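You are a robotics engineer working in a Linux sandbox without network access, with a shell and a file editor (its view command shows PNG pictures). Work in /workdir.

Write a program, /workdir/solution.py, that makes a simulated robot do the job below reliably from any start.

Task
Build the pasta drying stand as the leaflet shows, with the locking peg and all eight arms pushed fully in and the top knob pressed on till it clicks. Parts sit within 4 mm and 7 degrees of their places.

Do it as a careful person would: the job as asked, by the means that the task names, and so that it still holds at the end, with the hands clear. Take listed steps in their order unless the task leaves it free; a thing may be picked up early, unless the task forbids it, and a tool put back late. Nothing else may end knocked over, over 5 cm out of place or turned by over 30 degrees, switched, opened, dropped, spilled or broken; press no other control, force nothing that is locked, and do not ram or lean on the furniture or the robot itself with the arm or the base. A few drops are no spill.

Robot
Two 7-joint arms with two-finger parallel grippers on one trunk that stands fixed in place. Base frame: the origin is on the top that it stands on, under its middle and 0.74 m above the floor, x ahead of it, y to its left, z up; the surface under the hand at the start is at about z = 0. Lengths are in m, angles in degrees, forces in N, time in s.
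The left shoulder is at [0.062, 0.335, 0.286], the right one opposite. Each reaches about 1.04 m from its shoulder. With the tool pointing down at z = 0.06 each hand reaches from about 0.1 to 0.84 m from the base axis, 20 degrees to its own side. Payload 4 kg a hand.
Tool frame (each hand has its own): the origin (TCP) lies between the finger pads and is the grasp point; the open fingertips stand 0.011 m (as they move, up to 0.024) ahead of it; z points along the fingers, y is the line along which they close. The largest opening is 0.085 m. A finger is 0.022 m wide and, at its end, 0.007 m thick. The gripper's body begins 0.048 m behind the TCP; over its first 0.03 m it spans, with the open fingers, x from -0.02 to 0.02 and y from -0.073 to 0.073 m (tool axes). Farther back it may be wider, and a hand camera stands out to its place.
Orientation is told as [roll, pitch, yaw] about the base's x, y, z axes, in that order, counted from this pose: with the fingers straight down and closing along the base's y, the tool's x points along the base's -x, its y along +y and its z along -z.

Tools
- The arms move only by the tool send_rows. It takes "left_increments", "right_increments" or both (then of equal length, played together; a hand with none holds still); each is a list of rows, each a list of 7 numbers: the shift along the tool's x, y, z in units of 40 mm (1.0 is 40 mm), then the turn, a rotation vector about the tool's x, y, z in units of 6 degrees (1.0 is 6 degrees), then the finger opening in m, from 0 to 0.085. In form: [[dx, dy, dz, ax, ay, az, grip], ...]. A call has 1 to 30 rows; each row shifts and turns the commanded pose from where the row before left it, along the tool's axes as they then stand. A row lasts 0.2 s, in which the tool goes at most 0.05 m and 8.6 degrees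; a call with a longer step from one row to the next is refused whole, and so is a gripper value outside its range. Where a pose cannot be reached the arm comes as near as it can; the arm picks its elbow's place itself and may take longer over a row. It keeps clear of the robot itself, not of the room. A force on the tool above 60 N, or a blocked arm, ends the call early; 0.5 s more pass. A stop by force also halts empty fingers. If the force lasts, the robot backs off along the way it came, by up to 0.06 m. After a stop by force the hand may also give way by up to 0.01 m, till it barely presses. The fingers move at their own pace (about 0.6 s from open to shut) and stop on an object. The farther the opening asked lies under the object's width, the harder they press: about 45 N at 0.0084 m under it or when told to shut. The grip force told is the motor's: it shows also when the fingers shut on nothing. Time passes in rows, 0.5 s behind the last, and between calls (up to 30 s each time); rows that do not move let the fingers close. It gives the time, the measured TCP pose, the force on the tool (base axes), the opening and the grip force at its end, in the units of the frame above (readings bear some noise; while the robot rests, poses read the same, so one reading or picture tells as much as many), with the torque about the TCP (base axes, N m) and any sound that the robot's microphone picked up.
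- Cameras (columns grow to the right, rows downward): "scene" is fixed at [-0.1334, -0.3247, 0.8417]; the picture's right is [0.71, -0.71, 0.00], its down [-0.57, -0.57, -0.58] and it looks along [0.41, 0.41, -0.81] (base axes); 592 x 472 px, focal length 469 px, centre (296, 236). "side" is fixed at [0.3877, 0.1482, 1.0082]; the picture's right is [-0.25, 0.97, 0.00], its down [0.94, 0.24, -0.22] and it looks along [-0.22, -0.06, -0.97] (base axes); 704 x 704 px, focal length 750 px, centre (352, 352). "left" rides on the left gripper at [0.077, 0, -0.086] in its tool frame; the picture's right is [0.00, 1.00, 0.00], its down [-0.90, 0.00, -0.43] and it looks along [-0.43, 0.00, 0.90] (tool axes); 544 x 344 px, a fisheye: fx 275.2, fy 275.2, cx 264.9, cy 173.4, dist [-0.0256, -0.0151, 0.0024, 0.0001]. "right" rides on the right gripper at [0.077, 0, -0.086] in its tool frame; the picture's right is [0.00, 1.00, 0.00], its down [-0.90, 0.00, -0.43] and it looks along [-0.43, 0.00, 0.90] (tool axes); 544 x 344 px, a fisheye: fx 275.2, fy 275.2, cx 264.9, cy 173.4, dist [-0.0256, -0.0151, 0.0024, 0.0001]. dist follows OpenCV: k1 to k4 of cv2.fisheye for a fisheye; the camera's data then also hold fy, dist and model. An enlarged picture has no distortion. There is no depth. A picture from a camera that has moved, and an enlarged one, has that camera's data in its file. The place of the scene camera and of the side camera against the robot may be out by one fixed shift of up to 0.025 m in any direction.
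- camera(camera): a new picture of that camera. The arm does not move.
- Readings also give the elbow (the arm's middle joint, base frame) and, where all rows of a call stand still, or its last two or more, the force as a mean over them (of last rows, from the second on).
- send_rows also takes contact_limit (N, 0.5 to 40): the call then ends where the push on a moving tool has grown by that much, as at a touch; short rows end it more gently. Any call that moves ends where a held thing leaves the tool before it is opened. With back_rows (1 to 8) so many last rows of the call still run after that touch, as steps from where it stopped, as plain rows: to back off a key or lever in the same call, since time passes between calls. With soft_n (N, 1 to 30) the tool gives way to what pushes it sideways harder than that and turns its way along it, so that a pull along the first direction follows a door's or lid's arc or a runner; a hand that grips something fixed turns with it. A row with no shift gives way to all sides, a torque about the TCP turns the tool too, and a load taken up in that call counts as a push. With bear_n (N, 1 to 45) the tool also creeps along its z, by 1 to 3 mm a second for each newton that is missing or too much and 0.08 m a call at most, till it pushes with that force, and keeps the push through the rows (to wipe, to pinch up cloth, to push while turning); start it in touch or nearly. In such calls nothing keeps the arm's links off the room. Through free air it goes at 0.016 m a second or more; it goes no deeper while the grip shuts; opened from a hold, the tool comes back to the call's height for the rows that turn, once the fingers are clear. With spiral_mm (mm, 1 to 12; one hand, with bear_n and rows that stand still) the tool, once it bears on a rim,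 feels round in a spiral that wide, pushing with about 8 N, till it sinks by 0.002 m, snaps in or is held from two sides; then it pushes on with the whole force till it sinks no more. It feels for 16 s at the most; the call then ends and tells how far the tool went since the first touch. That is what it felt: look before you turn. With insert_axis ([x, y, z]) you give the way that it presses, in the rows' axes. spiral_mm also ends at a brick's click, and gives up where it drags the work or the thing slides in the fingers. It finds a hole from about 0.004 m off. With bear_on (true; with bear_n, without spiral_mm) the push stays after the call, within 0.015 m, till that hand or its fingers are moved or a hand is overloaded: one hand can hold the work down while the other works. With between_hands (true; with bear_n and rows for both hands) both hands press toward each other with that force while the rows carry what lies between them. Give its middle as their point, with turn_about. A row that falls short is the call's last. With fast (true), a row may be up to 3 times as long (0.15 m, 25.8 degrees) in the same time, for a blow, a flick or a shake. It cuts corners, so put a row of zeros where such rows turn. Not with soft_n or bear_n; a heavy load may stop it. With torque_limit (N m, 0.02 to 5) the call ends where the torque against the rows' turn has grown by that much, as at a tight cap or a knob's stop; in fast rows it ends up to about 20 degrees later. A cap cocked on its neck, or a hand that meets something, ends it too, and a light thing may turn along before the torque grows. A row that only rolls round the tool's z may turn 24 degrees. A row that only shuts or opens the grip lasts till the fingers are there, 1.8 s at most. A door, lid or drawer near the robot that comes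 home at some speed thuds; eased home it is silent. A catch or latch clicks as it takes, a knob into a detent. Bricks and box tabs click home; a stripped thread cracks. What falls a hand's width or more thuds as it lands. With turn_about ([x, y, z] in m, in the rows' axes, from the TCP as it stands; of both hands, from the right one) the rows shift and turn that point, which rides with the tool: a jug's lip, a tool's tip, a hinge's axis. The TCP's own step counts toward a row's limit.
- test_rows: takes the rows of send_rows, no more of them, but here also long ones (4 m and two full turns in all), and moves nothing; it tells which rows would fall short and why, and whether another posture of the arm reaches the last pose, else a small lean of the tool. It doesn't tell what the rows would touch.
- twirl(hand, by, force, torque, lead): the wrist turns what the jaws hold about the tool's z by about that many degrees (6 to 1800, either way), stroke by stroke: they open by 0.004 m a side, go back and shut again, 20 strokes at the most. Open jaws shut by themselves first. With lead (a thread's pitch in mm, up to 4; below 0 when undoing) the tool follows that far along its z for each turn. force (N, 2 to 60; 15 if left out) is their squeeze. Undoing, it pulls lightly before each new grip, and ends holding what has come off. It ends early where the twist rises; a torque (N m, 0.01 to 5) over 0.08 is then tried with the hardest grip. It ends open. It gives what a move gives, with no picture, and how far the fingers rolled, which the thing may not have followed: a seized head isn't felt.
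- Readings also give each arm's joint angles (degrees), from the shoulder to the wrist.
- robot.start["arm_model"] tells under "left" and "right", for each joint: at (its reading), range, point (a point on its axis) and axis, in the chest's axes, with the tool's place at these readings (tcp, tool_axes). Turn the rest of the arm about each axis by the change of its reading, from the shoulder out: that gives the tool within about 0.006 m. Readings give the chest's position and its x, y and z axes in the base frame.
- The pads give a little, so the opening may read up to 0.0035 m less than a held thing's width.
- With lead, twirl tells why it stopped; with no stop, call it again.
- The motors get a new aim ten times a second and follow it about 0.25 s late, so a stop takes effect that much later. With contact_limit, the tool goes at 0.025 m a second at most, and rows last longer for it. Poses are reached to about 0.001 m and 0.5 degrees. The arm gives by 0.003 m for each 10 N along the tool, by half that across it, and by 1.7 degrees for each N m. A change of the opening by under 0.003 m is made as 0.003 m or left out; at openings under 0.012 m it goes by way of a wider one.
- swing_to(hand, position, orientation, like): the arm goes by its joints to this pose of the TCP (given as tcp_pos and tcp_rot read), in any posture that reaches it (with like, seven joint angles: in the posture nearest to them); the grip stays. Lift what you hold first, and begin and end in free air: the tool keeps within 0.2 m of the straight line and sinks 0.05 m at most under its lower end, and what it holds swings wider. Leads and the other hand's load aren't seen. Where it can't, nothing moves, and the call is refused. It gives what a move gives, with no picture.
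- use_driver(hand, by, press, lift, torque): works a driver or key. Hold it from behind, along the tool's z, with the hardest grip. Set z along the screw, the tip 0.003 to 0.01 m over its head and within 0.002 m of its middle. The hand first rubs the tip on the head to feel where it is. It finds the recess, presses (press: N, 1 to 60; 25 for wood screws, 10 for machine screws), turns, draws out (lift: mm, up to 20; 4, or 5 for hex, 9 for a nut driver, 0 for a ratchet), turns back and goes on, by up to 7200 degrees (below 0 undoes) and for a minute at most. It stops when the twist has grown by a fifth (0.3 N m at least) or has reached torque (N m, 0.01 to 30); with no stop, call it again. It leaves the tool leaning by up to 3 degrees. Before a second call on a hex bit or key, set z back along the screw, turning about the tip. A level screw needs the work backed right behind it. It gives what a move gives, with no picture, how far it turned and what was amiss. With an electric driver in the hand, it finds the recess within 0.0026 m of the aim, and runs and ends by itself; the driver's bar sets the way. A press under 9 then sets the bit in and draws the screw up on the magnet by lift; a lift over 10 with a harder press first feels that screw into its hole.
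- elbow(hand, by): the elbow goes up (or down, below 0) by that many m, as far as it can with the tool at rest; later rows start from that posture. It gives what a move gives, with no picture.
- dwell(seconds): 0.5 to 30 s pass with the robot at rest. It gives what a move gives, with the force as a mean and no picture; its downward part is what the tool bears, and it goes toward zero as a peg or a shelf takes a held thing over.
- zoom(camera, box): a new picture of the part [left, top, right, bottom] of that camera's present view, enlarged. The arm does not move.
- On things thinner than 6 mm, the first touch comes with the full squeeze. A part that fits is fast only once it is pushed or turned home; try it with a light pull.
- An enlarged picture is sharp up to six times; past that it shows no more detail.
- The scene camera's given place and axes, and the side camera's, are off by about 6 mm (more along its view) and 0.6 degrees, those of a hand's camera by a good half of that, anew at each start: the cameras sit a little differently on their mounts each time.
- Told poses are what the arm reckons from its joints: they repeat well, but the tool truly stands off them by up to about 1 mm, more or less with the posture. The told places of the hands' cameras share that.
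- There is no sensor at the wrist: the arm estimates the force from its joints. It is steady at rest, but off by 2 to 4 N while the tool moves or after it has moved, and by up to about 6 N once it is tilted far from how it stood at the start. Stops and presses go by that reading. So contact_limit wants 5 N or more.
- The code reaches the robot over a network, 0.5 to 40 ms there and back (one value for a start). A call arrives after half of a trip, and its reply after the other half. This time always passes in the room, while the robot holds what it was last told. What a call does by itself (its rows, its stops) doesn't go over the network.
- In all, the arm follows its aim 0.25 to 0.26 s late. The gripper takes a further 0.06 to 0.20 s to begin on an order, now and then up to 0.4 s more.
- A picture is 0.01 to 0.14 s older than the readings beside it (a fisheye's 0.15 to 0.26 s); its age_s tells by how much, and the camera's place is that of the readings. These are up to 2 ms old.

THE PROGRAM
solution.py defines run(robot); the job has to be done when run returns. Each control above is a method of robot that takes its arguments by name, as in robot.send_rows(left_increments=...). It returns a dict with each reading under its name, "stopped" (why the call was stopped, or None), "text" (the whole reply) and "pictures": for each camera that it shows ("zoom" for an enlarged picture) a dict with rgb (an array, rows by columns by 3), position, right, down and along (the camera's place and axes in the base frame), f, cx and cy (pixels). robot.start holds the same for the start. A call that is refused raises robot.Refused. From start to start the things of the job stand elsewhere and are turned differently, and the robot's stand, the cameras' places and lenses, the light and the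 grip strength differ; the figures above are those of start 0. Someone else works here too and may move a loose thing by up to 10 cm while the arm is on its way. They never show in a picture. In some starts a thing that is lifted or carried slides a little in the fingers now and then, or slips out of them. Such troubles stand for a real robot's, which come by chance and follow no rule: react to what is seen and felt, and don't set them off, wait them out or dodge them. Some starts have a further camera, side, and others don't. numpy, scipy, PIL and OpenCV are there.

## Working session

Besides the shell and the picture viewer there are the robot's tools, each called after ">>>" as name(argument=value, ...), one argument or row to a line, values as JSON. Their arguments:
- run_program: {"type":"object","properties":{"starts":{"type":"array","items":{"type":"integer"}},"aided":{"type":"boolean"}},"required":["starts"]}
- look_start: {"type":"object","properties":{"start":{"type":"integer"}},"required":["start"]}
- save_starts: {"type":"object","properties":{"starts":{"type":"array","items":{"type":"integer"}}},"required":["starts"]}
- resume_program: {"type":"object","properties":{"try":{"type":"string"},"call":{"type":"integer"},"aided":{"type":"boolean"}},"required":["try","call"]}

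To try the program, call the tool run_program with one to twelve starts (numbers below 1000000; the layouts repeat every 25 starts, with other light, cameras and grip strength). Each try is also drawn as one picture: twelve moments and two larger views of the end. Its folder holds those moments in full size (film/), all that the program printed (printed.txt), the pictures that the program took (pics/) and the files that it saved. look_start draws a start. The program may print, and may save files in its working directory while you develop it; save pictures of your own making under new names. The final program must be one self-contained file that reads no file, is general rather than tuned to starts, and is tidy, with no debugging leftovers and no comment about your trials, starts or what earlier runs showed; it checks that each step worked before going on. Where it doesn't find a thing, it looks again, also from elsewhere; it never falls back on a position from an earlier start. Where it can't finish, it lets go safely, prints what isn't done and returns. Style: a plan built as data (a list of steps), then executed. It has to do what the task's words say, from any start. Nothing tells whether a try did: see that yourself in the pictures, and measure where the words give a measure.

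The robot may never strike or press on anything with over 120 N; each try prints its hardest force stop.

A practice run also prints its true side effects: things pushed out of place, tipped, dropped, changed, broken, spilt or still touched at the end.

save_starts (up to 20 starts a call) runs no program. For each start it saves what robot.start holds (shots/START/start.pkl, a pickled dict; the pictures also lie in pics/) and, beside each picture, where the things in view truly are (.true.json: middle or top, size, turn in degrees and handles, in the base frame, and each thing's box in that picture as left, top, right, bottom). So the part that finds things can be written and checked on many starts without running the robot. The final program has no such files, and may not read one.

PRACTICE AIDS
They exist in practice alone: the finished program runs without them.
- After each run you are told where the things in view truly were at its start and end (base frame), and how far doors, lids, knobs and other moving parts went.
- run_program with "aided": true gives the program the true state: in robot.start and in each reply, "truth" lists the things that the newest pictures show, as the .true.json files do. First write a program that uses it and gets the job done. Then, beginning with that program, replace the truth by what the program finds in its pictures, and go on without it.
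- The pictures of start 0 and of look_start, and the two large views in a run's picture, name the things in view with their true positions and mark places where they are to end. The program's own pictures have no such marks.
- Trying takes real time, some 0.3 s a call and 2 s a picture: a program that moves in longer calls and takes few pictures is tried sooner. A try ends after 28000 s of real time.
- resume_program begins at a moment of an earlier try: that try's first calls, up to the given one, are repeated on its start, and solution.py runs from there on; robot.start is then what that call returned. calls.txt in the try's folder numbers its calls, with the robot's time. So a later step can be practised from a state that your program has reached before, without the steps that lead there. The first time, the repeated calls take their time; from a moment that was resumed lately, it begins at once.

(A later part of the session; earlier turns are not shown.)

```bash
cd /workdir && cat src/g_cell.py src/h_scout.py
```

```text
# ---------------------------------------------------------------- the table as known, and moving over it

FIXTURES = Boxes.spanning(
    (-400, 1200, -1200, 1200, -100, 0),       # the table
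    (-150, 50, -50, 50, 0, 110),              # the foot of the camera mast
    (-150, 20, -30, 30, 0, 900),              # the mast
    (-400, 1200, -1200, -570, 0, 300))        # the right end of the table, where other work stands
UNEXPLORED = Boxes.spanning((-100, 800, -600, 600, 0, 180), (470, 800, -600, 600, 0, 280))
SIDE_STEPS = [frame(turn("z", yaw)[:3, 0] * distance) for distance in (0.05, 0.11) for yaw in range(0, 360, 45)]
BEFORE = 0.06


@dataclass(eq=False)
class Thing:
    """A thing on the table, `lost` if it has left its pose, with the step it is `meant` for or was fitted in."""

    kind: Kind
    pose: np.ndarray
    lost: bool = False
    meant: Step = None
    step: Step = None

    @property
    def boxes(self):
        return self.kind.shape.boxes.at(self.pose)

    @property
    def middle(self):
        return carry(self.pose, self.kind.shape.middle)


@dataclass(eq=False)
class Grasp:
    """An arm's way to hold a thing: `hold` is the thing's pose in the tool's frame."""

    arm: Arm
    thing: Thing
    grip: Grip
    hold: np.ndarray

    @property
    def load(self):
        return self.thing.kind.shape.boxes.at(self.hold)


def together(things):
    """The things as one shape, in the frame of the first."""
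    return Shape(members=[(thing.kind.shape, inverse(things[0].pose) @ thing.pose) for thing in things])


def raised(pose, height):
    return shift(z=max(0.0, height - pose[2, 3])) @ pose


def backed(pose, distance=BEFORE):
    return pose @ shift(z=-distance)


def tilt(pose):
    """Degrees by which a tool leans from pointing straight down."""
    return np.degrees(np.arccos(np.clip(-pose[2, 2], -1, 1)))


class Cell:
    """Keeps track of the things and moves the arms clear of them."""

    def __init__(self, robot):
        self.robot, self.readings = robot, dict(robot.start)
        self.arms = [Arm(robot, name, self.readings) for name in HANDS]
        self.things, self.held, self.unexplored = [], None, UNEXPLORED
        for arm in self.arms:
            arm.surroundings = FIXTURES + self.other(arm).outline(PARKED[self.other(arm).name])

    def other(self, arm):
        return self.arms[arm is self.arms[0]]

    def boxes(self, *without):
        """The boxes of the things whose places are known."""
        without += (self.held.thing,) if self.held else ()
        return sum((thing.boxes for thing in self.things if not thing.lost and thing not in without), Boxes())

    def obstacles(self, arm):
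        return arm.surroundings + self.unexplored + self.boxes()

    def holds(self, arm):
        return self.held is not None and self.held.arm is arm

    def hand(self, arm):
        """The fingers as they stand, with what they hold."""
        return jaws(round(max(arm.opening, arm.read("opening")), 3)) + (self.held.load if self.holds(arm) else Boxes())

    def route(self, arm, goal):
        """The lowest way to the goal that keeps well clear, or else the clearest."""
        start, hand, obstacles = arm.pose, self.hand(arm), self.obstacles(arm)
        step = 0.02 if self.held else 0.035
        first, last = (arm.room(pose, hand, obstacles) for pose in (start, goal))

        def clearest(paths):
            best, most = None, -0.012
            for path in paths:
                spare = 0.0
                for pose in path:
                    wanted = min(0.02, first + 0.15 * apart(start, pose)[0], last + 0.15 * apart(pose, goal)[0])
                    room = arm.room(pose, hand, obstacles)
                    spare = min(spare, room - wanted if room > min(first, last, 0.003) - 0.001 else -1)
                    if spare <= most:
                        break
                best, most = (path, spare) if spare > most else (best, most)
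                if most > -0.003:
                    break
            return best

        def climbs(pose, height):
            for corner in [pose, backed(pose, 0.08)] + [side_step @ pose for side_step in SIDE_STEPS]:
                yield straight(pose, corner, step) + straight(corner, raised(corner, height), step)

        def crossings():
            for height in (0, *np.arange(min(start[2, 3], goal[2, 3]) + 0.04, 0.56, 0.04)):
                ascent, descent = clearest(climbs(start, height)), clearest(climbs(goal, height))
                if ascent and descent and (across := arm.sweep(ascent[-1], descent[-1], step)):
                    yield ascent + across + descent[-2::-1] + [goal]

        path = clearest(crossings())
        if path is None:
            raise Trouble(f"the {arm.name} arm has no clear way")
        return [pose for before, pose in zip([start] + path, path) if not np.allclose(before, pose)]

    def move(self, arm, poses, **options):
        """Follows the poses; tells whether a touch, as asked for in the options, ended the move."""
        stopped = arm.follow(poses, **options)
        if self.holds(arm):
            self.held.thing.pose = arm.pose @ self.held.hold
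            if arm.read("opening") < 0.6 * self.held.grip.width * MM or "left the tool" in (stopped or ""):
                thing, self.held = self.held.thing, None
                thing.lost, thing.step = True, None
                raise Trouble(f"the {thing.kind.name} slipped out of the fingers")
        if stopped and not options:
            raise Trouble(f"the {arm.name} arm was stopped: {stopped}")
        return bool(stopped)

    def travel(self, arm, goal):
        """Takes an arm to a pose in free air, with the other arm out of the way."""
        other = self.other(arm)
        if not other.parked:
            self.go(other, PARKED[other.name])
        self.go(arm, goal)

    def go(self, arm, goal):
        if arm.twisted and not self.holds(arm) and apart(arm.pose, goal)[0] > 0.15:
            with contextlib.suppress(Trouble):
                self.move(arm, self.route(arm, raised(arm.pose, HIGH)))
                arm.swing(raised(goal, HIGH))
        self.move(arm, self.route(arm, goal) + [goal])
        distance, angle = apart(arm.pose, goal)
        if distance > 0.006 or angle > 3:
            raise Trouble(f"the {arm.name} arm fell short by {distance / MM:.0f} mm")

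    def steer(self, arm, start, goal, stages=3):
        """Goes straight to the goal in stages, each of which makes up for the error left by the one before."""
        for pose in straight(start, goal, apart(start, goal)[0] / stages + 1e-6):
            self.move(arm, straight(arm.pose, pose, 0.008) + [pose])
        distance, angle = apart(arm.pose, goal)
        if distance > 0.002 or angle > 1.5:
            raise Trouble(f"the {arm.name} arm fell short by {distance / MM:.0f} mm")

    def open(self, arm, opening):
        if opening != arm.opening:
            arm.opening = opening
            self.move(arm, [arm.pose] * 4)

    # ------------------------------------------------------------ looking

    def view(self, arm, picture):
        cover = jaws(round(arm.read("opening"), 3)).at(arm.pose) + arm.links(arm.posture) + arm.column
        return View(picture, arm.pose @ arm.mount, cover + self.other(arm).outline())

    def wide(self, arm):
        view = self.view(arm, self.robot.camera(camera=arm.name)["pictures"][arm.name])
        view.cover += self.hand(arm).at(arm.pose)
        return view

    def zoom(self, arm, point, radius):
        """A list with an enlarged view of a ball round the point, or empty if that is out of the picture."""
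        lens, camera = arm.lens, arm.pose @ arm.mount
        pixel = lens.project(point, camera)
        half = np.clip(lens.focal[0] * np.arctan(radius / np.linalg.norm(point - camera[:3, 3])), 45, 171)
        if not lens.within(pixel, -0.6 * half):
            return []
        pixel = np.clip(pixel, half, lens.size - half)
        box = [int(value) for value in (*(pixel - half), *(pixel + half))]
        return [self.view(arm, self.robot.zoom(camera=arm.name, box=box)["pictures"]["zoom"])]

    def vantages(self, arm, thing, focus, attitudes):
        """Poses in the given attitudes from which the arm sees the thing round the focus, the best first."""
        hand, obstacles, others, rated = self.hand(arm), self.obstacles(arm), self.boxes(thing), []
        for attitude, x, y, z in itertools.product(attitudes, (0, 0.04), (0, -0.03, 0.03), (0.08, 0.11, 0.15, 0.2, 0.26)):
            pose = frame(focus, attitude[:3, :3]) @ shift(-x, -y, -z)
            if arm.room(pose, hand, obstacles) < 0.015:
                continue
            camera = pose @ arm.mount
            points = carry(thing.pose, thing.kind.shape.edges(carry(inverse(thing.pose), camera[:3, 3]))[0])
            seen = arm.lens.within(arm.lens.project(points, camera), 15) \
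                & ~(others + hand.at(pose) + arm.column).crossed(points, camera[:3, 3]).any(0)
            worth = np.exp(-np.linalg.norm(points[seen] - focus, axis=1) / 0.04).sum()
            rated.append((worth / (z + 0.15 + abs(y)), pose))
        return [pose for worth, pose in sorted(rated, key=lambda entry: -entry[0]) if worth > 0]


# ---------------------------------------------------------------- finding and measuring the things

STATIONS = [
    ("right", (0.30, -0.36), 90), ("right", (0.44, -0.20), 180), ("right", (0.32, -0.06), -90),
    ("left", (0.28, 0.40), -90), ("left", (0.44, 0.30), 180), ("left", (0.30, 0.16), 90)]
MORE_STATIONS = [
    ("left", (0.24, 0.10), 30), ("left", (0.50, 0.20), 120), ("left", (0.42, 0.46), -45),
    ("right", (0.50, -0.30), -60), ("right", (0.22, -0.10), 0), ("right", (0.30, 0.10), -120)]
SEARCHED = (-0.04, -0.58), (0.68, 0.56)
LIKELY, AGREED = 0.15, 0.4


def all_round(*pitches):
    return [pointing_down((0, 0, 0), yaw, pitch) for yaw in range(0, 360, 60) for pitch in pitches]


def distinct(poses, shape):
    """The poses without those that put the shape nearly where an earlier one does."""
    kept = []
    for pose in poses:
        if all(np.linalg.norm(carry(pose, shape.middle) - carry(other, shape.middle)) > 0.012
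               or apart(pose, other)[1] > 20 for other in kept):
            kept.append(pose)
    return kept


def loosely(thing, millimetres, degrees):
    """A covariance for a thing that may have shifted and turned on the level that it rests on."""
    return spread((millimetres, millimetres, 0.8), (0.4, 0.4, degrees), thing.pose, frame(thing.middle))


class Scout(Cell):
    """Finds the things with the hand cameras and keeps their poses true."""

    def __init__(self, robot):
        super().__init__(robot)
        self.stand, self.shots, self.sought = {}, [], GROUPS
        self.tours = itertools.cycle((STATIONS, MORE_STATIONS))

    def tour(self, stations):
        """Wide views from high stations, each with its arm and the tool's pose."""
        shots = []
        for name, place, yaw in stations:
            arm = self.arms[HANDS.index(name)]
            if not self.holds(arm):
                self.open(arm, WIDE)
            try:
                self.travel(arm, pointing_down((*place, HIGH), yaw, 5))
            except Trouble as trouble:
                print(f"looking from elsewhere: {trouble}")
            shots.append((self.wide(arm), arm, arm.pose))
        return shots

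    @staticmethod
    def survey(shots):
        for view, arm, tool in shots:
            view.pose = tool @ arm.mount
        return Survey([view for view, _, _ in shots], *SEARCHED)

    def rise(self):
        """Takes both hands up from wherever they start."""
        for arm in self.arms:
            self.move(arm, straight(arm.pose, raised(arm.pose, HIGH)))
        for arm in self.arms:
            arm.swing(PARKED[arm.name])

    def find_base(self):
        self.shots += self.tour(next(self.tours))
        if not self.find([(BASE, np.eye(4))], self.survey(self.shots)):
            raise Trouble("the marble base is not found")
        self.stand["base"] = self.things[0]

    def find_parts(self):
        survey = self.survey(self.shots)
        self.sought = [group for group in self.sought if not self.find(group, survey)]
        if self.sought:
            self.shots = self.shots[-len(STATIONS):] + self.tour(next(self.tours))
            raise Trouble("not found: " + ", ".join(group[-1][0].name for group in self.sought))
        self.unexplored = Boxes()

    def find(self, group, survey):
        """Adds a group's things where the survey, and then a closer look, show them."""
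        shape = Shape(members=[(kind.shape, pose) for kind, pose in group])
        candidates = [pose for likeness, pose in survey.candidates(shape, [np.eye(4)], self.boxes()) if likeness > LIKELY]
        if group[0][0] is LEAFLET:
            ahead = [pose for pose in candidates if pose[0, 3] > 0.35 and abs(heading(pose)) < 45]
            fits = [measure(survey.views, shape, pose, spread((8, 20, 0.1), (0.1, 0.1, 3))) for pose in ahead[:12]]
            self.things += [Thing(LEAFLET, max(fits, key=lambda fit: fit[2])[0])] if fits else []
            return bool(fits)
        for pose in distinct(candidates, shape)[:4]:
            whole = Thing(group[0][0] if len(group) == 1 else Kind(group[0][0].name, shape), pose)
            if self.confirm(whole, loosely(whole, 6, 6) if self.stand else spread(6, (1, 1, 4))):
                self.things += [Thing(kind, levelled(whole.pose) @ inner) for kind, inner in group]
                return True
        return False

    def calibrate(self, name):
        """Learns how the camera sits on the hand, from the base seen in many attitudes."""
        arm = self.arms[HANDS.index(name)]
        base, hand, obstacles = self.stand["base"], self.hand(arm), self.obstacles(arm)
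        poses = []
        for k, yaw in enumerate(range(0, 360, 45)):
            choices = [raised(pointing_down(base.middle, yaw, pitch) @ shift(z=-0.2), HIGH * (k % 2))
                       for pitch in ((0, 15, -15), (-15, 0, 15), (25, 10, -10))[k % 3]]
            poses += [pose for pose in choices if arm.room(pose, hand, obstacles) > 0.012][:1]
        poses.sort(key=lambda pose: arm.chain.solve(pose)[6])
        shots = []
        for pose in poses[::1 if arm.posture[6] < 0 else -1]:
            with contextlib.suppress(Trouble):
                self.travel(arm, pose)
                shots += [(view, arm.pose) for view in self.zoom(arm, base.middle, 0.115)]
        mount, pose, agreeing = hand_eye(shots, BASE.shape, base.pose, arm.mount)
        if agreeing < 4:
            raise Trouble(f"the {arm.name} camera could not be calibrated")
        arm.mount, base.pose = mount, pose

    def cover(self, *things):
        """All that may hide the things, the hand's load included."""
        carried = self.held.thing.boxes if self.held and self.held.thing not in things else Boxes()
        return self.boxes(*things) + carried

    def refine(self, thing, views, prior):
        """Corrects a thing's pose if the views show it near there; tells whether they do."""
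        pose, _, support = measure(views, thing.kind.shape, thing.pose, prior, self.cover(thing))
        if support > AGREED:
            thing.pose = pose
        return support > AGREED

    def close_up(self, arm, thing):
        return self.zoom(arm, thing.middle, thing.kind.shape.radius + 0.012)

    def approach(self, thing, focus, attitudes, arms=None):
        """Takes the nearer arm to where it sees the thing well, and gives that arm."""
        for arm in arms or sorted(self.arms, key=lambda arm: np.linalg.norm(arm.chain.points[1] - focus)):
            for pose in self.vantages(arm, thing, focus, attitudes)[:2]:
                with contextlib.suppress(Trouble):
                    self.travel(arm, pose)
                    return arm
        raise Trouble(f"no camera can get a view of the {thing.kind.name}")

    def confirm(self, thing, prior):
        """Looks closely at where a thing is supposed to be."""
        try:
            if thing.kind is TALL_POST:
                arm = self.approach(thing, carry(thing.pose, (0, 0, 0.06)), all_round(-20))
                return self.refine(thing, self.close_up(arm, thing), prior) and self.find_cross_hole(arm, thing)
            arm = self.approach(thing, thing.middle, all_round(0, 25))
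            return self.refine(thing, self.close_up(arm, thing), prior)
        except Trouble:
            return False

    def find_cross_hole(self, arm, post):
        """Tells the post's drilled faces from its plain ones, which look alike from afar."""
        angles = np.arange(12) * np.pi / 6
        circle, votes = np.c_[np.cos(angles), np.sin(angles), 0 * angles], []
        for view in self.zoom(arm, carry(post.pose, (0, 0, 0.029)), 0.04):
            for quarter in range(4):
                face = post.pose @ sideways(90 * quarter, 19, 29)
                inside, outside = carry(face, 0.0025 * circle), carry(face, 0.009 * circle)
                if unit(view.eye - face[:3, 3]) @ face[:3, 2] > 0.3 and view.sees(outside, self.cover(post)).all():
                    drilled = np.median(view.tones_at(outside)[:, 2]) - np.median(view.tones_at(inside)[:, 2]) > 0.12
                    votes.append(drilled == (quarter % 2 == 0))
        if votes and not any(votes):
            post.pose = post.pose @ turn("z", 90)
        return len(set(votes)) == 1

    def relocate(self, thing, *without):
        """Searches for a thing that is not where it was, first near there and then all over the table."""
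        arm = min(self.arms, key=lambda arm: np.linalg.norm(arm.chain.points[1] - thing.middle))
        place, shape, others = np.clip(thing.middle[:2], (0.24, -0.4), (0.5, 0.45)), thing.kind.shape, self.boxes(thing, *without)
        rests, last, shots = [up(height) @ rest for rest in thing.kind.rests for height in (0, 24)], thing.pose, []
        for stations in ([(arm.name, place, yaw) for yaw in (-120, 0, 120)], STATIONS, MORE_STATIONS):
            shots += self.tour(stations)
            found = [pose for likeness, pose in self.survey(shots).candidates(shape, rests, others)
                     if likeness > LIKELY and shape.boxes.at(pose).gap(FIXTURES + others) < 0.004]
            for thing.pose in distinct(found, shape)[:4]:
                if self.confirm(thing, loosely(thing, 6, 8)):
                    thing.lost = False
                    return
        thing.pose = last
        raise Trouble(f"the {thing.kind.name} cannot be found")
```

```bash
cd /workdir && cat src/i_plan.py
```

```text
# ---------------------------------------------------------------- choosing how to take a part

LIFT, HOVER, LET_GO = 0.035, 0.014, 0.0025
BLOCKED, REGRASP = 100.0, 3.0


def nearest_alike(kind, pose, like):
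    """Of the poses in which a part looks the same as at `pose`, the one turned most nearly as `like` is."""
    pose = max((pose @ turned for turned in kind.alike), key=lambda pose: np.sum(pose[:3, :3] * like[:3, :3]))
    return pose @ turn("z", heading(inverse(pose) @ like)) if kind.round else pose


@functools.lru_cache(maxsize=None)
def ways_to_hold(kind):
    """Each grip and hold in which the part is clear of the open hand, with what speaks against it."""
    return sorted(((cost + 0.2 * rank, grip, hold) for rank, grip in enumerate(kind.grips) for hold, cost in grip.holds()
                   if kind.shape.boxes.at(hold).gap(jaws(grip.opening) + WRIST) > 0.002), key=lambda way: way[0])


@dataclass(eq=False)
class Place:
    """A part's pose, the boxes that stand round it, and the shift by which the part leaves it."""

    kind: Kind
    pose: np.ndarray
    around: Boxes
    way_out: np.ndarray = field(default_factory=lambda: shift(z=LIFT))


@dataclass(order=True)
class Choice:
    """A grasp with the tool's pose at a place, and all that speaks against it."""

    cost: float
    grasp: Grasp = field(default=None, compare=False)
    tool: np.ndarray = field(default=None, compare=False)


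class Planner(Scout):
    """Weighs the arms, parts and grips against each other."""

    def __init__(self, robot):
        super().__init__(robot)
        self.tried = []

    def seat(self, step):
        """Where the step's part is to be: on its host as that stands, or as it will stand."""
        host = self.stand[step.host].pose if step.host in self.stand else self.seat(STEPS[step.host])
        return host @ step.seat

    def by_then(self, step, *without):
        """The boxes that will stand on the table when the step's turn has come."""
        earlier = itertools.takewhile(lambda other: other is not step, STEPS.values())
        earlier = [other for other in earlier if other.name not in self.stand]
        gone = [thing for thing in self.things if not thing.step and any(thing.kind is other.kind for other in earlier)]
        return sum((other.kind.shape.boxes.at(self.seat(other)) for other in earlier), self.boxes(*gone, *without))

    def place_of(self, step, *without):
        seat = self.seat(step)
        return Place(step.kind, seat, self.by_then(step, *without), frame(seat[:3, 2] * (step.depth * MM + HOVER)))

    def working_at(self, place, grasp, bound=BLOCKED):
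        """The best tool pose for a grasp on a part at a place, with its cost, if that lies under the bound."""
        arm, grip, best = grasp.arm, grasp.grip, Choice(BLOCKED)
        obstacles = place.around + arm.surroundings
        for tool in sorted((place.pose @ turned @ inverse(grasp.hold) for turned in place.kind.alike), key=tilt):
            cost, room, aside = (tilt(tool) / 40) ** 2, 0.01, place.way_out @ tool
            if cost >= min(bound, best.cost) or tilt(tool) > 100:
                break
            for pose, opening in ((tool, grip.opening), (tool, grip.width * MM), (aside, grip.width * MM),
                                  (backed(tool), grip.opening), (backed(tool, BEFORE / 2), grip.opening)):
                room = min(room, arm.room(pose, jaws(opening), obstacles))
                if room < 0.0015:
                    break
            else:
                cost += (arm.strain(tool) + arm.strain(aside)) / 2 + (1 - room / 0.01) ** 2
                best = min(best, Choice(cost, grasp, tool))
        return best

    def ways_at(self, place):
        """Every grasp that works at a place, the best first; those already tried in vain rank lower."""
        ways = []
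        for arm, (against, grip, hold) in itertools.product(self.arms, ways_to_hold(place.kind)):
            way = self.working_at(place, Grasp(arm, None, grip, hold))
            way.cost += against + 0.15 * arm.parked + sum(0.7 for grasp in self.tried if grasp.arm is arm and grasp.hold is hold)
            ways += [way] if way.grasp else []
        return sorted(ways)

    def joined(self, ways, place, bound=BLOCKED):
        """Of the ways that work at one place, the best that also works at another, with both tool poses."""
        best = Choice(bound), None
        for way in ways:
            there = self.working_at(place, way.grasp, best[0].cost - way.cost)
            if there.grasp:
                there.cost += way.cost + np.linalg.norm(there.tool[:3, 3] - way.tool[:3, 3])
                best = (there, way.tool) if there < best[0] else best
        return best

    def spots(self, thing, others):
        """Poses of the thing, at rest in all ways on the most open spots of the table."""
        others = sum((arm.column for arm in self.arms), FIXTURES[1:] + others)
        probe, shape, spots = Boxes.spanning((-1, 1, -1, 1, 0, 300)), thing.kind.shape, []
        grid = itertools.product(np.arange(0.2, 0.52, 0.03), np.arange(-0.36, self.stand["base"].pose[1, 3] + 0.25, 0.03))
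        for spot in sorted(grid, key=lambda spot: -probe.at(shift(*spot)).gap(others, 0.2)):
            if len(spots) < 6 and all(np.hypot(*np.subtract(spot, other)) > 0.08 for other in spots):
                spots.append(spot)
        rests = [rest for rest in thing.kind.rests if shape.boxes.at(rest).corners()[..., 2].min() < MM]
        poses = [standing(*spot, yaw) @ rest
                 for spot in spots for rest in rests for yaw in range(0, 90 if rest[2, 2] > 0.9 else 360, 45)]
        return [pose for pose in poses if shape.boxes.at(pose).gap(others) > 0.015]

    def plan(self, step):
        """How to take a part for the step, and the pose to set it down at first if that serves better."""
        loose = [thing for thing in self.things if thing.kind is step.kind and not thing.step]
        things = [thing for thing in loose if thing.meant is step] or [thing for thing in loose if not thing.meant]
        things.sort(key=lambda thing: np.linalg.norm(thing.middle - self.seat(step)[:3, 3]))
        onward = self.ways_at(self.place_of(step, things[0]))
        best, taken, stopover = Choice(BLOCKED), None, None
        for thing in things:
            direct, _ = self.joined(onward, Place(step.kind, thing.pose, self.by_then(step, thing)), best.cost)
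            best, taken = (direct, thing) if direct.grasp else (best, taken)
        for thing in things[:2] if best.cost > REGRASP + 2 else []:
            now, then = self.boxes(thing), self.by_then(step, thing)
            takes = self.ways_at(Place(step.kind, thing.pose, now))
            for pose in self.spots(thing, now + then) if takes else []:
                second, _ = self.joined(onward, Place(step.kind, pose, then), best.cost - REGRASP - takes[0].cost)
                first, tool = self.joined(takes, Place(step.kind, shift(z=LET_GO) @ pose, now),
                                          (best.cost - REGRASP - second.cost) * bool(second.grasp))
                if first.grasp:
                    best, taken, stopover = Choice(first.cost + second.cost + REGRASP, first.grasp, tool), thing, pose
        if not best.grasp:
            raise Trouble(f"there is no way to take the {step.kind.name}")
        best.grasp.thing = taken
        return best, stopover
```

```bash
cd /workdir && cat src/j_build.py dev/hooks.py
```

```text
# ---------------------------------------------------------------- taking parts and putting them down

TOUCH = 8.0


class Handler(Planner):
    """Takes things up and sets them down."""

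    def fetch(self, step):
        """Takes up a part for the step, by way of a better spot on the table if need be."""
        for _ in range(3):
            choice, stopover = self.plan(step)
            self.pick_up(choice)
            if stopover is None:
                return
            self.set_down(stopover)
        raise Trouble(f"the {step.kind.name} cannot be taken the right way")

    def make_room(self, step):
        """Moves the step's part aside now if the growing stand would put it out of reach."""
        choice, stopover = self.plan(step)
        choice.grasp.thing.meant = step
        if stopover is not None:
            self.pick_up(choice)
            self.set_down(stopover)

    def pick_up(self, choice):
        self.take(choice.grasp, choice.tool)
        arm = self.held.arm
        self.move(arm, straight(arm.pose, shift(z=LIFT) @ arm.pose, 0.005))

    def take(self, grasp, tool):
        """Closes the fingers on a thing, after a last look from just before it."""
        arm, thing, grip = grasp.arm, grasp.thing, grasp.grip
        self.tried.append(grasp)
        self.open(arm, grip.opening)
        self.travel(arm, backed(tool))
        if not self.refine(thing, self.close_up(arm, thing), loosely(thing, 3, 4)):
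            thing.lost = True
            raise Trouble(f"the {thing.kind.name} is not where it was")
        thing.pose = nearest_alike(thing.kind, thing.pose, tool @ grasp.hold)
        tool = self.off_the_table(thing.pose @ inverse(grasp.hold), grip)
        self.steer(arm, backed(tool), backed(tool, 0.035), stages=1)
        self.move(arm, straight(arm.pose, tool, 0.005) + [tool], contact_limit=TOUCH + 4)
        if apart(arm.pose, tool)[0] < 0.004:
            self.open(arm, 0.0)
        if abs(arm.read("opening") / MM - grip.width + 0.5) > 3.5:
            thing.lost = True
            self.draw_back(arm, grip)
            raise Trouble(f"the fingers missed the {thing.kind.name}")
        hold = inverse(arm.pose) @ thing.pose
        self.held = Grasp(arm, thing, grip, frame(hold[:3, 3] * (1, 0, 1), grasp.hold[:3, :3]))

    @staticmethod
    def off_the_table(tool, grip):
        lowest = min(jaws(opening).at(tool).corners()[..., 2].min() for opening in (grip.width * MM, grip.opening))
        return shift(z=max(0, 0.0012 - lowest)) @ tool

    def inspect_hold(self):
        """Measures how the part now lies in the fingers; a long slide has to explain the pictures better."""
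        arm, thing, shape = self.held.arm, self.held.thing, self.held.thing.kind.shape
        views = self.close_up(arm, thing)
        for end in (2 * shape.middle, (0, 0, 0)):
            views += self.zoom(arm, carry(thing.pose, end), 0.02 if thing.kind.round else 0.03)
        pads, fits = arm.pose @ shift(z=self.held.grip.back * MM), []
        for slide in (1, 3, 8):
            prior = spread((slide, 0.6, slide), (0.5, 1.3 * slide, 0.7), thing.pose, pads)
            pose, _, support = measure(views, shape, thing.pose, prior, self.cover(thing))
            fits.append((support - 0.02 * len(fits), pose))
        support, pose = max(fits, key=lambda fit: fit[0])
        if support < AGREED:
            raise Trouble(f"the {thing.kind.name} is not seen in the fingers")
        thing.pose, self.held.hold = pose, inverse(arm.pose) @ pose

    def set_down(self, pose):
        """Leaves the held thing at rest at a pose."""
        arm, thing = self.held.arm, self.held.thing
        way = self.working_at(Place(thing.kind, shift(z=LET_GO) @ pose, self.boxes()), self.held)
        if not way.grasp:
            raise Trouble(f"the {thing.kind.name} cannot be set down")
        self.travel(arm, shift(z=LIFT) @ way.tool)
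        with contextlib.suppress(Trouble):
            self.inspect_hold()
        pose = nearest_alike(thing.kind, pose, thing.pose)
        tool = self.off_the_table(pose @ inverse(self.held.hold), self.held.grip)
        self.move(arm, straight(arm.pose, shift(z=0.02) @ tool, 0.01))
        self.move(arm, straight(arm.pose, tool, 0.003) + [tool], contact_limit=TOUCH)
        thing.pose = pose
        self.release()

    def put_aside(self):
        """Sets the held thing down wherever that goes best."""
        thing, around = self.held.thing, self.boxes()
        ways = [(self.working_at(Place(thing.kind, shift(z=LET_GO) @ pose, around), self.held).cost, pose)
                for pose in self.spots(thing, around)]
        if not ways:
            raise Trouble(f"there is no free spot for the {thing.kind.name}")
        self.set_down(min(ways, key=lambda way: way[0])[1])

    def release(self):
        arm, grip, self.held = self.held.arm, self.held.grip, None
        self.draw_back(arm, grip)

    def draw_back(self, arm, grip):
        self.open(arm, grip.opening)
        self.move(arm, straight(arm.pose, backed(arm.pose), 0.01))


# ---------------------------------------------------------------- fitting

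ENTRY, HOME, OVERSHOOT = 0.007, 0.0013, 0.002
NUDGES = [(0, 0), (0, 0), (-1.5, 0), (1.5, 0), (0, 1.5), (0, -1.5)]
CLICK_FORCES = (15, 30, 45)


class Builder(Handler):
    """Fits the parts and checks that they are home."""

    def settle(self):
        """Puts the stand's parts back on the heights that their fits give them."""
        base = self.stand["base"]
        self.shift_stand(levelled(base.pose) @ inverse(base.pose))
        for thing in self.stand.values():
            if thing.step and not thing.kind.round:
                seat = self.seat(thing.step)
                thing.pose = seat @ levelled(inverse(seat) @ thing.pose)

    def shift_stand(self, motion):
        for thing in self.stand.values():
            thing.pose = motion @ thing.pose

    def mouth(self, step):
        return carry(self.seat(step), (0, 0, step.depth * MM))

    def sight(self, arm, step):
        """Measures the stand, and then the step's host, from where the arm is; tells whether it saw the stand."""
        self.settle()
        parts = [thing for thing in self.stand.values() if not thing.kind.round]
        whole = Thing(Kind("stand", together(parts)), parts[0].pose)
        pose, _, support = measure(self.close_up(arm, whole), whole.kind.shape, whole.pose, loosely(whole, 3, 2),
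                                   self.cover(*parts))
        if support > AGREED:
            self.shift_stand(pose @ inverse(whole.pose))
            host = self.stand[step.host]
            if step.name not in self.stand or step.level:
                self.refine(host, self.zoom(arm, self.mouth(step), 0.06 if step.level else 0.04), loosely(host, 1, 1))
        return support > AGREED

    def find_stand(self):
        """Follows the stand to where it has been moved."""
        parts = list(self.stand.values())
        whole, before = Thing(Kind("stand", together(parts)), parts[0].pose), parts[0].pose
        for thing in parts:
            self.things.remove(thing)
        try:
            self.unexplored = whole.boxes.grown(0.03)
            self.relocate(whole)
            self.shift_stand(whole.pose @ inverse(before))
        finally:
            self.things, self.unexplored = parts + self.things, Boxes()

    def aim(self, step, out, nudge=(0, 0)):
        """The tool's pose with the held part a distance out of its seat."""
        seat = self.seat(step) @ shift(nudge[0] * MM, nudge[1] * MM, out)
        return nearest_alike(step.kind, seat, self.held.thing.pose) @ inverse(self.held.hold)

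    def offset(self, step, thing):
        """Where the part's end is, from its seat; the last figure tells how far it stands out."""
        return carry(inverse(self.seat(step)), nearest_alike(step.kind, thing.pose, self.seat(step))[:3, 3])

    def bring(self, step):
        """Carries the held part near to its place, and measures that place on the way."""
        arm = self.held.arm
        for _ in range(3):
            tool = self.working_at(self.place_of(step), self.held).tool
            if tool is None:
                raise Trouble(f"the {step.kind.name} cannot be fitted as it is held")
            self.approach(self.stand[step.host], self.mouth(step), [tool], [arm])
            if self.sight(arm, step):
                return self.travel(arm, backed(self.aim(step, step.depth * MM + HOVER), 0.025))
            self.find_stand()
        raise Trouble("the stand is not seen from the loaded hand")

    def line_up(self, step, nudge):
        """Sets the held part's end just before its place; a rod's hole is seen once more between the fingers."""
        arm, host, depth = self.held.arm, self.stand[step.host], step.depth * MM
        self.inspect_hold()
        self.steer(arm, arm.pose, self.aim(step, depth + HOVER), stages=2)
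        if step.level:
            prior = spread((1, 1, 0.4), 0.2, host.pose, self.seat(step) @ shift(z=depth))
            self.refine(host, self.zoom(arm, self.mouth(step), 0.02), prior)
        self.steer(arm, self.aim(step, depth + HOVER, nudge), self.aim(step, depth + 0.002, nudge), stages=2)

    def sunk(self, step):
        """How deep the held part is in its place. The stand gives way to a rod, so there the camera has to tell."""
        arm, pose, depth = self.held.arm, self.held.thing.pose, step.depth * MM
        for view in self.zoom(arm, self.mouth(step), 0.025) if step.level else []:
            axis, lengths = pose[:3, 2], np.arange(depth + 0.008, -0.006, -0.00025)
            ridge = pose[:3, 3] + 0.0045 * unit(np.cross(axis, np.cross(view.eye - pose[:3, 3], axis)))
            tones = view.tones_at(ridge + np.outer(lengths, axis))
            hidden = np.linalg.norm(tones[6:] - tones[:-6], axis=1) > 0.3
            if hidden.any():
                return lengths[6 + hidden.argmax()] + 0.001
        return depth - self.offset(step, self.held.thing)[2]

    def insert(self, step):
        """Gets the held part's end into its place, and tries again after a new look where it does not go in."""
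        arm, depth = self.held.arm, step.depth * MM
        for nudge in NUDGES:
            self.bring(step)
            self.line_up(step, nudge)
            self.push(arm, self.aim(step, depth - ENTRY, nudge))
            if self.sunk(step) > 0.6 * ENTRY:
                return
            self.move(arm, straight(arm.pose, self.aim(step, depth + HOVER, nudge), 0.002))
        raise Trouble(f"the {step.kind.name} does not go in")

    def push(self, arm, goal):
        """Goes gently toward the goal, till it is reached or something stops the tool."""
        self.move(arm, straight(arm.pose, goal, 0.002) + [goal], contact_limit=TOUCH)

    def drive_home(self, step):
        """Pushes the held part all the way in and lets go, but never while that tips the stand."""
        arm, thing = self.held.arm, self.held.thing
        self.push(arm, self.aim(step, -OVERSHOOT))
        out = max(0, step.depth * MM - self.sunk(step))
        if step.level and out > 0.003:
            self.move(arm, straight(arm.pose, self.aim(step, out - OVERSHOOT), 0.001))
        self.stand[step.name], thing.step, thing.pose = thing, step, self.seat(step) @ shift(z=out)
        self.release()

    def unfit(self, step):
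        thing = self.stand.pop(step.name)
        thing.step, thing.meant = None, None if step.level else step

    def look_over(self, step):
        """How far the fitted part stands out of its seat."""
        thing = self.stand[step.name]
        arm = min(self.arms, key=lambda arm: np.linalg.norm(arm.pose[:3, 3] - thing.middle))
        prior = spread((1, 1, 6 if step.level else 1), 2.5 if step.level else 1, thing.pose, self.seat(step))
        outward = heading(self.seat(step) @ turn("y", 90))
        for afar in (np.linalg.norm(arm.pose[:3, 3] - thing.middle) > 0.2 or arm.parked, True):
            if afar:
                attitudes = [pointing_down((0, 0, 0), outward + yaw) for yaw in (0, 45, -45)]
                arm = self.approach(thing, thing.middle, attitudes)
            if self.sight(arm, step) and self.refine(thing, self.close_up(arm, thing), prior):
                return self.offset(step, thing)[2]
        self.unfit(step)
        thing.lost = True
        raise Trouble(f"the {step.name} is not in its place")

    def press(self, step):
        """Pushes a fitted part home with the shut fingers on its outer end."""
        thing, seat, grip = self.stand[step.name], self.seat(step), step.kind.shove
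        place = Place(step.kind, seat, self.boxes(thing), frame(seat[:3, 2] * (self.offset(step, thing)[2] + 0.005)))
        way = min(self.working_at(place, Grasp(arm, thing, grip, hold))
                  for arm in self.arms for hold, _ in grip.holds())
        if not way.grasp:
            raise Trouble(f"the fingers cannot get at the end of the {step.name}")
        arm, ready = way.grasp.arm, place.way_out @ way.tool
        self.open(arm, 0.0)
        self.travel(arm, backed(ready, 0.03))
        self.steer(arm, backed(ready, 0.03), ready, stages=2)
        self.push(arm, frame(seat[:3, 2] * -OVERSHOOT) @ way.tool)
        for force in CLICK_FORCES if step.clicks else ():
            if "click" not in self.readings["text"]:
                self.move(arm, [arm.pose] * 10, bear_n=force)
        thing.pose = seat
        self.move(arm, straight(arm.pose, ready, 0.002) + straight(ready, backed(ready), 0.01))

    def fit(self, step):
        """Brings a step about, from whatever state an earlier attempt has left."""
        if step.name not in self.stand:
            if not self.held:
                self.fetch(step)
            self.insert(step)
            self.drive_home(step)
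        if step.clicks:
            self.press(step)
        if self.look_over(step) < (HOME if step.level else 0.003):
            return
        if step.kind.shove:
            self.press(step)
        else:
            self.unfit(step)
        raise Trouble(f"the {step.name} was not fully home")

    def park(self):
        for arm in sorted(self.arms, key=lambda arm: arm.parked):
            if not self.holds(arm):
                self.go(arm, PARKED[arm.name])
                self.open(arm, WIDE)


# ---------------------------------------------------------------- the job

ATTEMPTS = 6
PLAN = [
    ("raise the hands", Builder.rise),
    ("find the base", Builder.find_base),
    *((f"calibrate the {name} camera", Builder.calibrate, name) for name in HANDS),
    ("find the parts", Builder.find_parts),
    *((f"keep the {name} within reach", Builder.make_room, STEPS[name])
      for name in ("top knob", "upper hub", "short post", "lower hub")),
    *((f"fit the {step.name}", Builder.fit, step) for step in STEPS.values()),
    *((f"check the {step.name}", Builder.fit, step) for step in STEPS.values() if step.level),
    ("take the hands away", Builder.park)]


def carry_out(builder, task, action, *arguments):
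    """Tries a task till it is done, setting right between the attempts what went wrong; tells whether it is."""
    builder.tried = []
    for _ in range(ATTEMPTS):
        try:
            if builder.held:
                builder.put_aside()
            for thing in builder.things:
                if thing.lost:
                    builder.relocate(thing)
            action(builder, *arguments)
            return True
        except (Trouble, builder.robot.Refused) as trouble:
            print(f"{task}: {trouble}")
    return False


def run(robot):
    builder = Builder(robot)
    for done, task in enumerate(PLAN):
        if not carry_out(builder, *task):
            carry_out(builder, *PLAN[-1])
            print("not done: " + "; ".join(name for name, *_ in PLAN[done:-1]))
            return
    print("the stand is built")


# ================= development hooks
import pickle,time as _time,traceback
np.set_printoptions(precision=2,suppress=True,linewidth=200)
_KN={'marble base':'marble base','tall post':'tall post','short post':'short post','square hub':'hub','top knob':'top knob','noodle wand':'noodle wand','drying arm':'drying arm','locking peg':'locking peg'}
_LOG=open('log.txt','w'); _S=dict(n=0,truth=[],t=0,cell=None,m=0)
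def log(*a): print('[%d %.0fs]'%(_S['n'],_S['t']),*a,file=_LOG,flush=True)
class _Robot:
    def __init__(s,r): s._r=r; s.start=r.start; s.Refused=r.Refused; s._rec=open('replies.pkl','wb'); pickle.dump(s._slim(r.start),s._rec)
    def _slim(s,d):
        d=dict(d); d['pictures']={k:dict(p,rgb=cv2.imencode('.png',p['rgb'])[1]) for k,p in (d.get('pictures') or {}).items()}; return d
    def __getattr__(s,name):
        def call(**kw):
            _S['n']+=1
            try: r=getattr(s._r,name)(**kw)
            except s.Refused as e: log('REFUSED',name,e); pickle.dump((name,kw,str(e)),s._rec); raise
            pickle.dump((name,kw,s._slim(r)),s._rec); s._rec.flush()
            _S['t']=r.get('time_s',_S['t'])
            if r.get('truth'): _S['truth']=r['truth']
            nk={k:r[k] for k in set(r)-_S.setdefault('keys',set(r)|{'stopped','truth'}) if 'allow a turn' not in k and 'mean force' not in k and not k.startswith('stopped')}
            if name=='send_rows' and nk: log('NEW KEYS',nk)
            extra=[x for x in r['text'].split('\n') if x.strip() and not x.startswith(('left_','right_','chest','time_s','left joints','right joints'))] if name not in('zoom','camera') else []
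            h='left' if 'left_increments' in kw or kw.get('hand')=='left' else 'right'
            if extra or name=='swing_to' or 'contact_limit' in kw or 'bear_n' in kw: log('   ',name,h,{k:v for k,v in kw.items() if k in('contact_limit','bear_n')},r.get(h+'_tcp_pos'),'F',r.get(h+'_wrist_force'),'op',r.get(h+'_opening'),' '.join(extra)[:260])
            return r
        return call
_measure=measure
def measure(views,shape,pose,prior,cover=Boxes()):
    out=_measure(views,shape,pose,prior,cover); d=to_twist(inverse(pose)@out[0]); c=carry(out[0],shape.middle)
    name=next((k.name for k in globals().values() if isinstance(k,Kind) and k.shape is shape),'group%d'%len(shape.solids))
    tr=[t for t in _S['truth'] if _KN.get(t['name'])==name]; e=''
    if tr: t=min(tr,key=lambda t:np.linalg.norm(c-t['centre'])); e='err %s tilt %s'%(((c-t['centre'])*1e3).round(1),t['tilt'])
    log('  measure',name,len(views),'sup %.2f'%out[2],'d',(d[:3]*1e3).round(1),np.degrees(d[3:]).round(1),'sd',(np.sqrt(np.diag(out[1])[:3])*1e3).round(1),e)
    return out
def _trace(cls,name,show=lambda s,a,r:''):
    f=getattr(cls,name,None)
    if f is None: return
    def g(s,*a,**k):
        t=_time.process_time(); _S['cell']=s
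        r=f(s,*a,**k)
        log(name,show(s,a,r),'cpu %.1f'%(_time.process_time()-t)); return r
    setattr(cls,name,g)
_trace(Scout,'calibrate',lambda s,a,r:(a[0],(lambda m:(m[:3]*1e3,np.degrees(m[3:])))(to_twist(inverse(s.arms[HANDS.index(a[0])].lens.pose)@s.arms[HANDS.index(a[0])].mount)),s.stand['base'].pose[:3,3]*1e3,round(heading(s.stand['base'].pose),1)))
_trace(Scout,'find',lambda s,a,r:(a[0][-1][0].name,r,s.things[-1].middle*1e3 if r else '',round(heading(s.things[-1].pose)) if r else ''))
_T=Trouble.__init__
def _tinit(s,*a): _T(s,*a); log('TROUBLE',*a)
Trouble.__init__=_tinit
_trace(Scout,'find_cross_hole',lambda s,a,r:(r,round(heading(a[1].pose))))
_trace(Builder,'plan',lambda s,a,r:(a[0].name,r[0].grasp.arm.name,(r[0].grasp.thing.middle*1e3).round(),'grip',a[0].kind.grips.index(r[0].grasp.grip),'tilt %.0f'%tilt(r[0].tool),'cost %.1f'%r[0].cost,None if r[1] is None else r[1][:3,3]))
for _n in('set_down','relocate','press','find_stand','put_aside'): _trace(Builder,_n,lambda s,a,r:(getattr(a[0],'name','') if a else '',r if isinstance(r,(bool,np.bool_)) else ''))
def _true_out(s,step,thing):
    c=thing.middle; tr=[t for t in _S['truth'] if _KN.get(t['name'])==thing.kind.name]; host=s.stand[step.host]; th=[t for t in _S['truth'] if _KN.get(t['name'])==host.kind.name]
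    if not tr or not th: return '?'
    t=min(tr,key=lambda t:np.linalg.norm(c-t['centre'])); h=min(th,key=lambda t:np.linalg.norm(host.middle-t['centre'])); seat=s.seat(step)
    return '%.1f'%((np.array(t['centre'])-h['centre']-(carry(seat,thing.kind.shape.middle)-host.middle))@seat[:3,2]*1e3)
_trace(Builder,'sunk',lambda s,a,r:('%.1f of %.1f'%(r*1e3,a[0].depth),'true out',_true_out(s,a[0],s.held.thing)))
_trace(Builder,'look_over',lambda s,a,r:(a[0].name,s.offset(a[0],s.stand[a[0].name])*1e3,'true out',_true_out(s,a[0],s.stand[a[0].name]),'yaw %.1f'%heading(inverse(s.stand['base'].pose)@s.stand[a[0].host if a[0].level else a[0].name].pose)))
_KINDS=[k for k in list(globals().values()) if isinstance(k,Kind)]
def _save(b,name):
    st=dict(b.robot.start); st['pictures']={k:dict(p,rgb=p['rgb'].shape) for k,p in st['pictures'].items() if k in HANDS}; st.pop('truth',0); st.pop('text',0)
    d=dict(start=st,n=_S['n'],task=name,mounts=[a.mount for a in b.arms],openings=[a.opening for a in b.arms],readings={k:v for k,v in b.readings.items() if k not in('pictures','truth')},
      things=[(t.kind.name,t.pose,t.lost,t.meant and t.meant.name,t.step and t.step.name) for t in b.things])
    pickle.dump(d,open('state_%03d_%s.pkl'%(_S['n'],name.replace(' the ',' ').replace(' ','_')),'wb'))
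def _load(robot,d):
    st=d['start']; st['pictures']={k:dict(p,rgb=np.zeros(p['rgb'],np.uint8)) for k,p in st['pictures'].items()}; robot.start=st
    b=Builder(robot); b.readings.update(d['readings']); b.unexplored=Boxes(); _S['n']=d['n']
    for a,m,o in zip(b.arms,d['mounts'],d['openings']): a.mount,a.opening=m,o
    b.things=[Thing(next(k for k in _KINDS if k.name==n),p,l,STEPS.get(m),STEPS.get(s)) for n,p,l,m,s in d['things']]
    b.stand={'base':b.things[0],**{n:t for n in STEPS for t in b.things if t.step is STEPS[n]}}
    return b
_carry_out=carry_out
def carry_out(b,task,*a):
    _S['cell']=b
    if task.startswith(('fit','check','keep the top')): _save(b,task)
    log('=====',task)
    if task.replace(' the ',' ')==_S.get('stop'): raise SystemExit
    return _carry_out(b,task,*a)
_run=run
def run(robot):
    t=_time.time(); r=_Robot(robot)
    if 'STATE' in globals():
        d=pickle.loads(STATE); b=_load(r,d); globals()['Builder']=lambda robot:b
        del PLAN[:[p[0] for p in PLAN].index(d.get('task','fit the lower arm 1'))]
    try: _run(r)
    except SystemExit: pass
    except BaseException: log(traceback.format_exc()); print(traceback.format_exc()[-300:])
    print('calls',_S['n'],'real %.0f cpu %.0f'%(_time.time()-t,_time.process_time()))
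```

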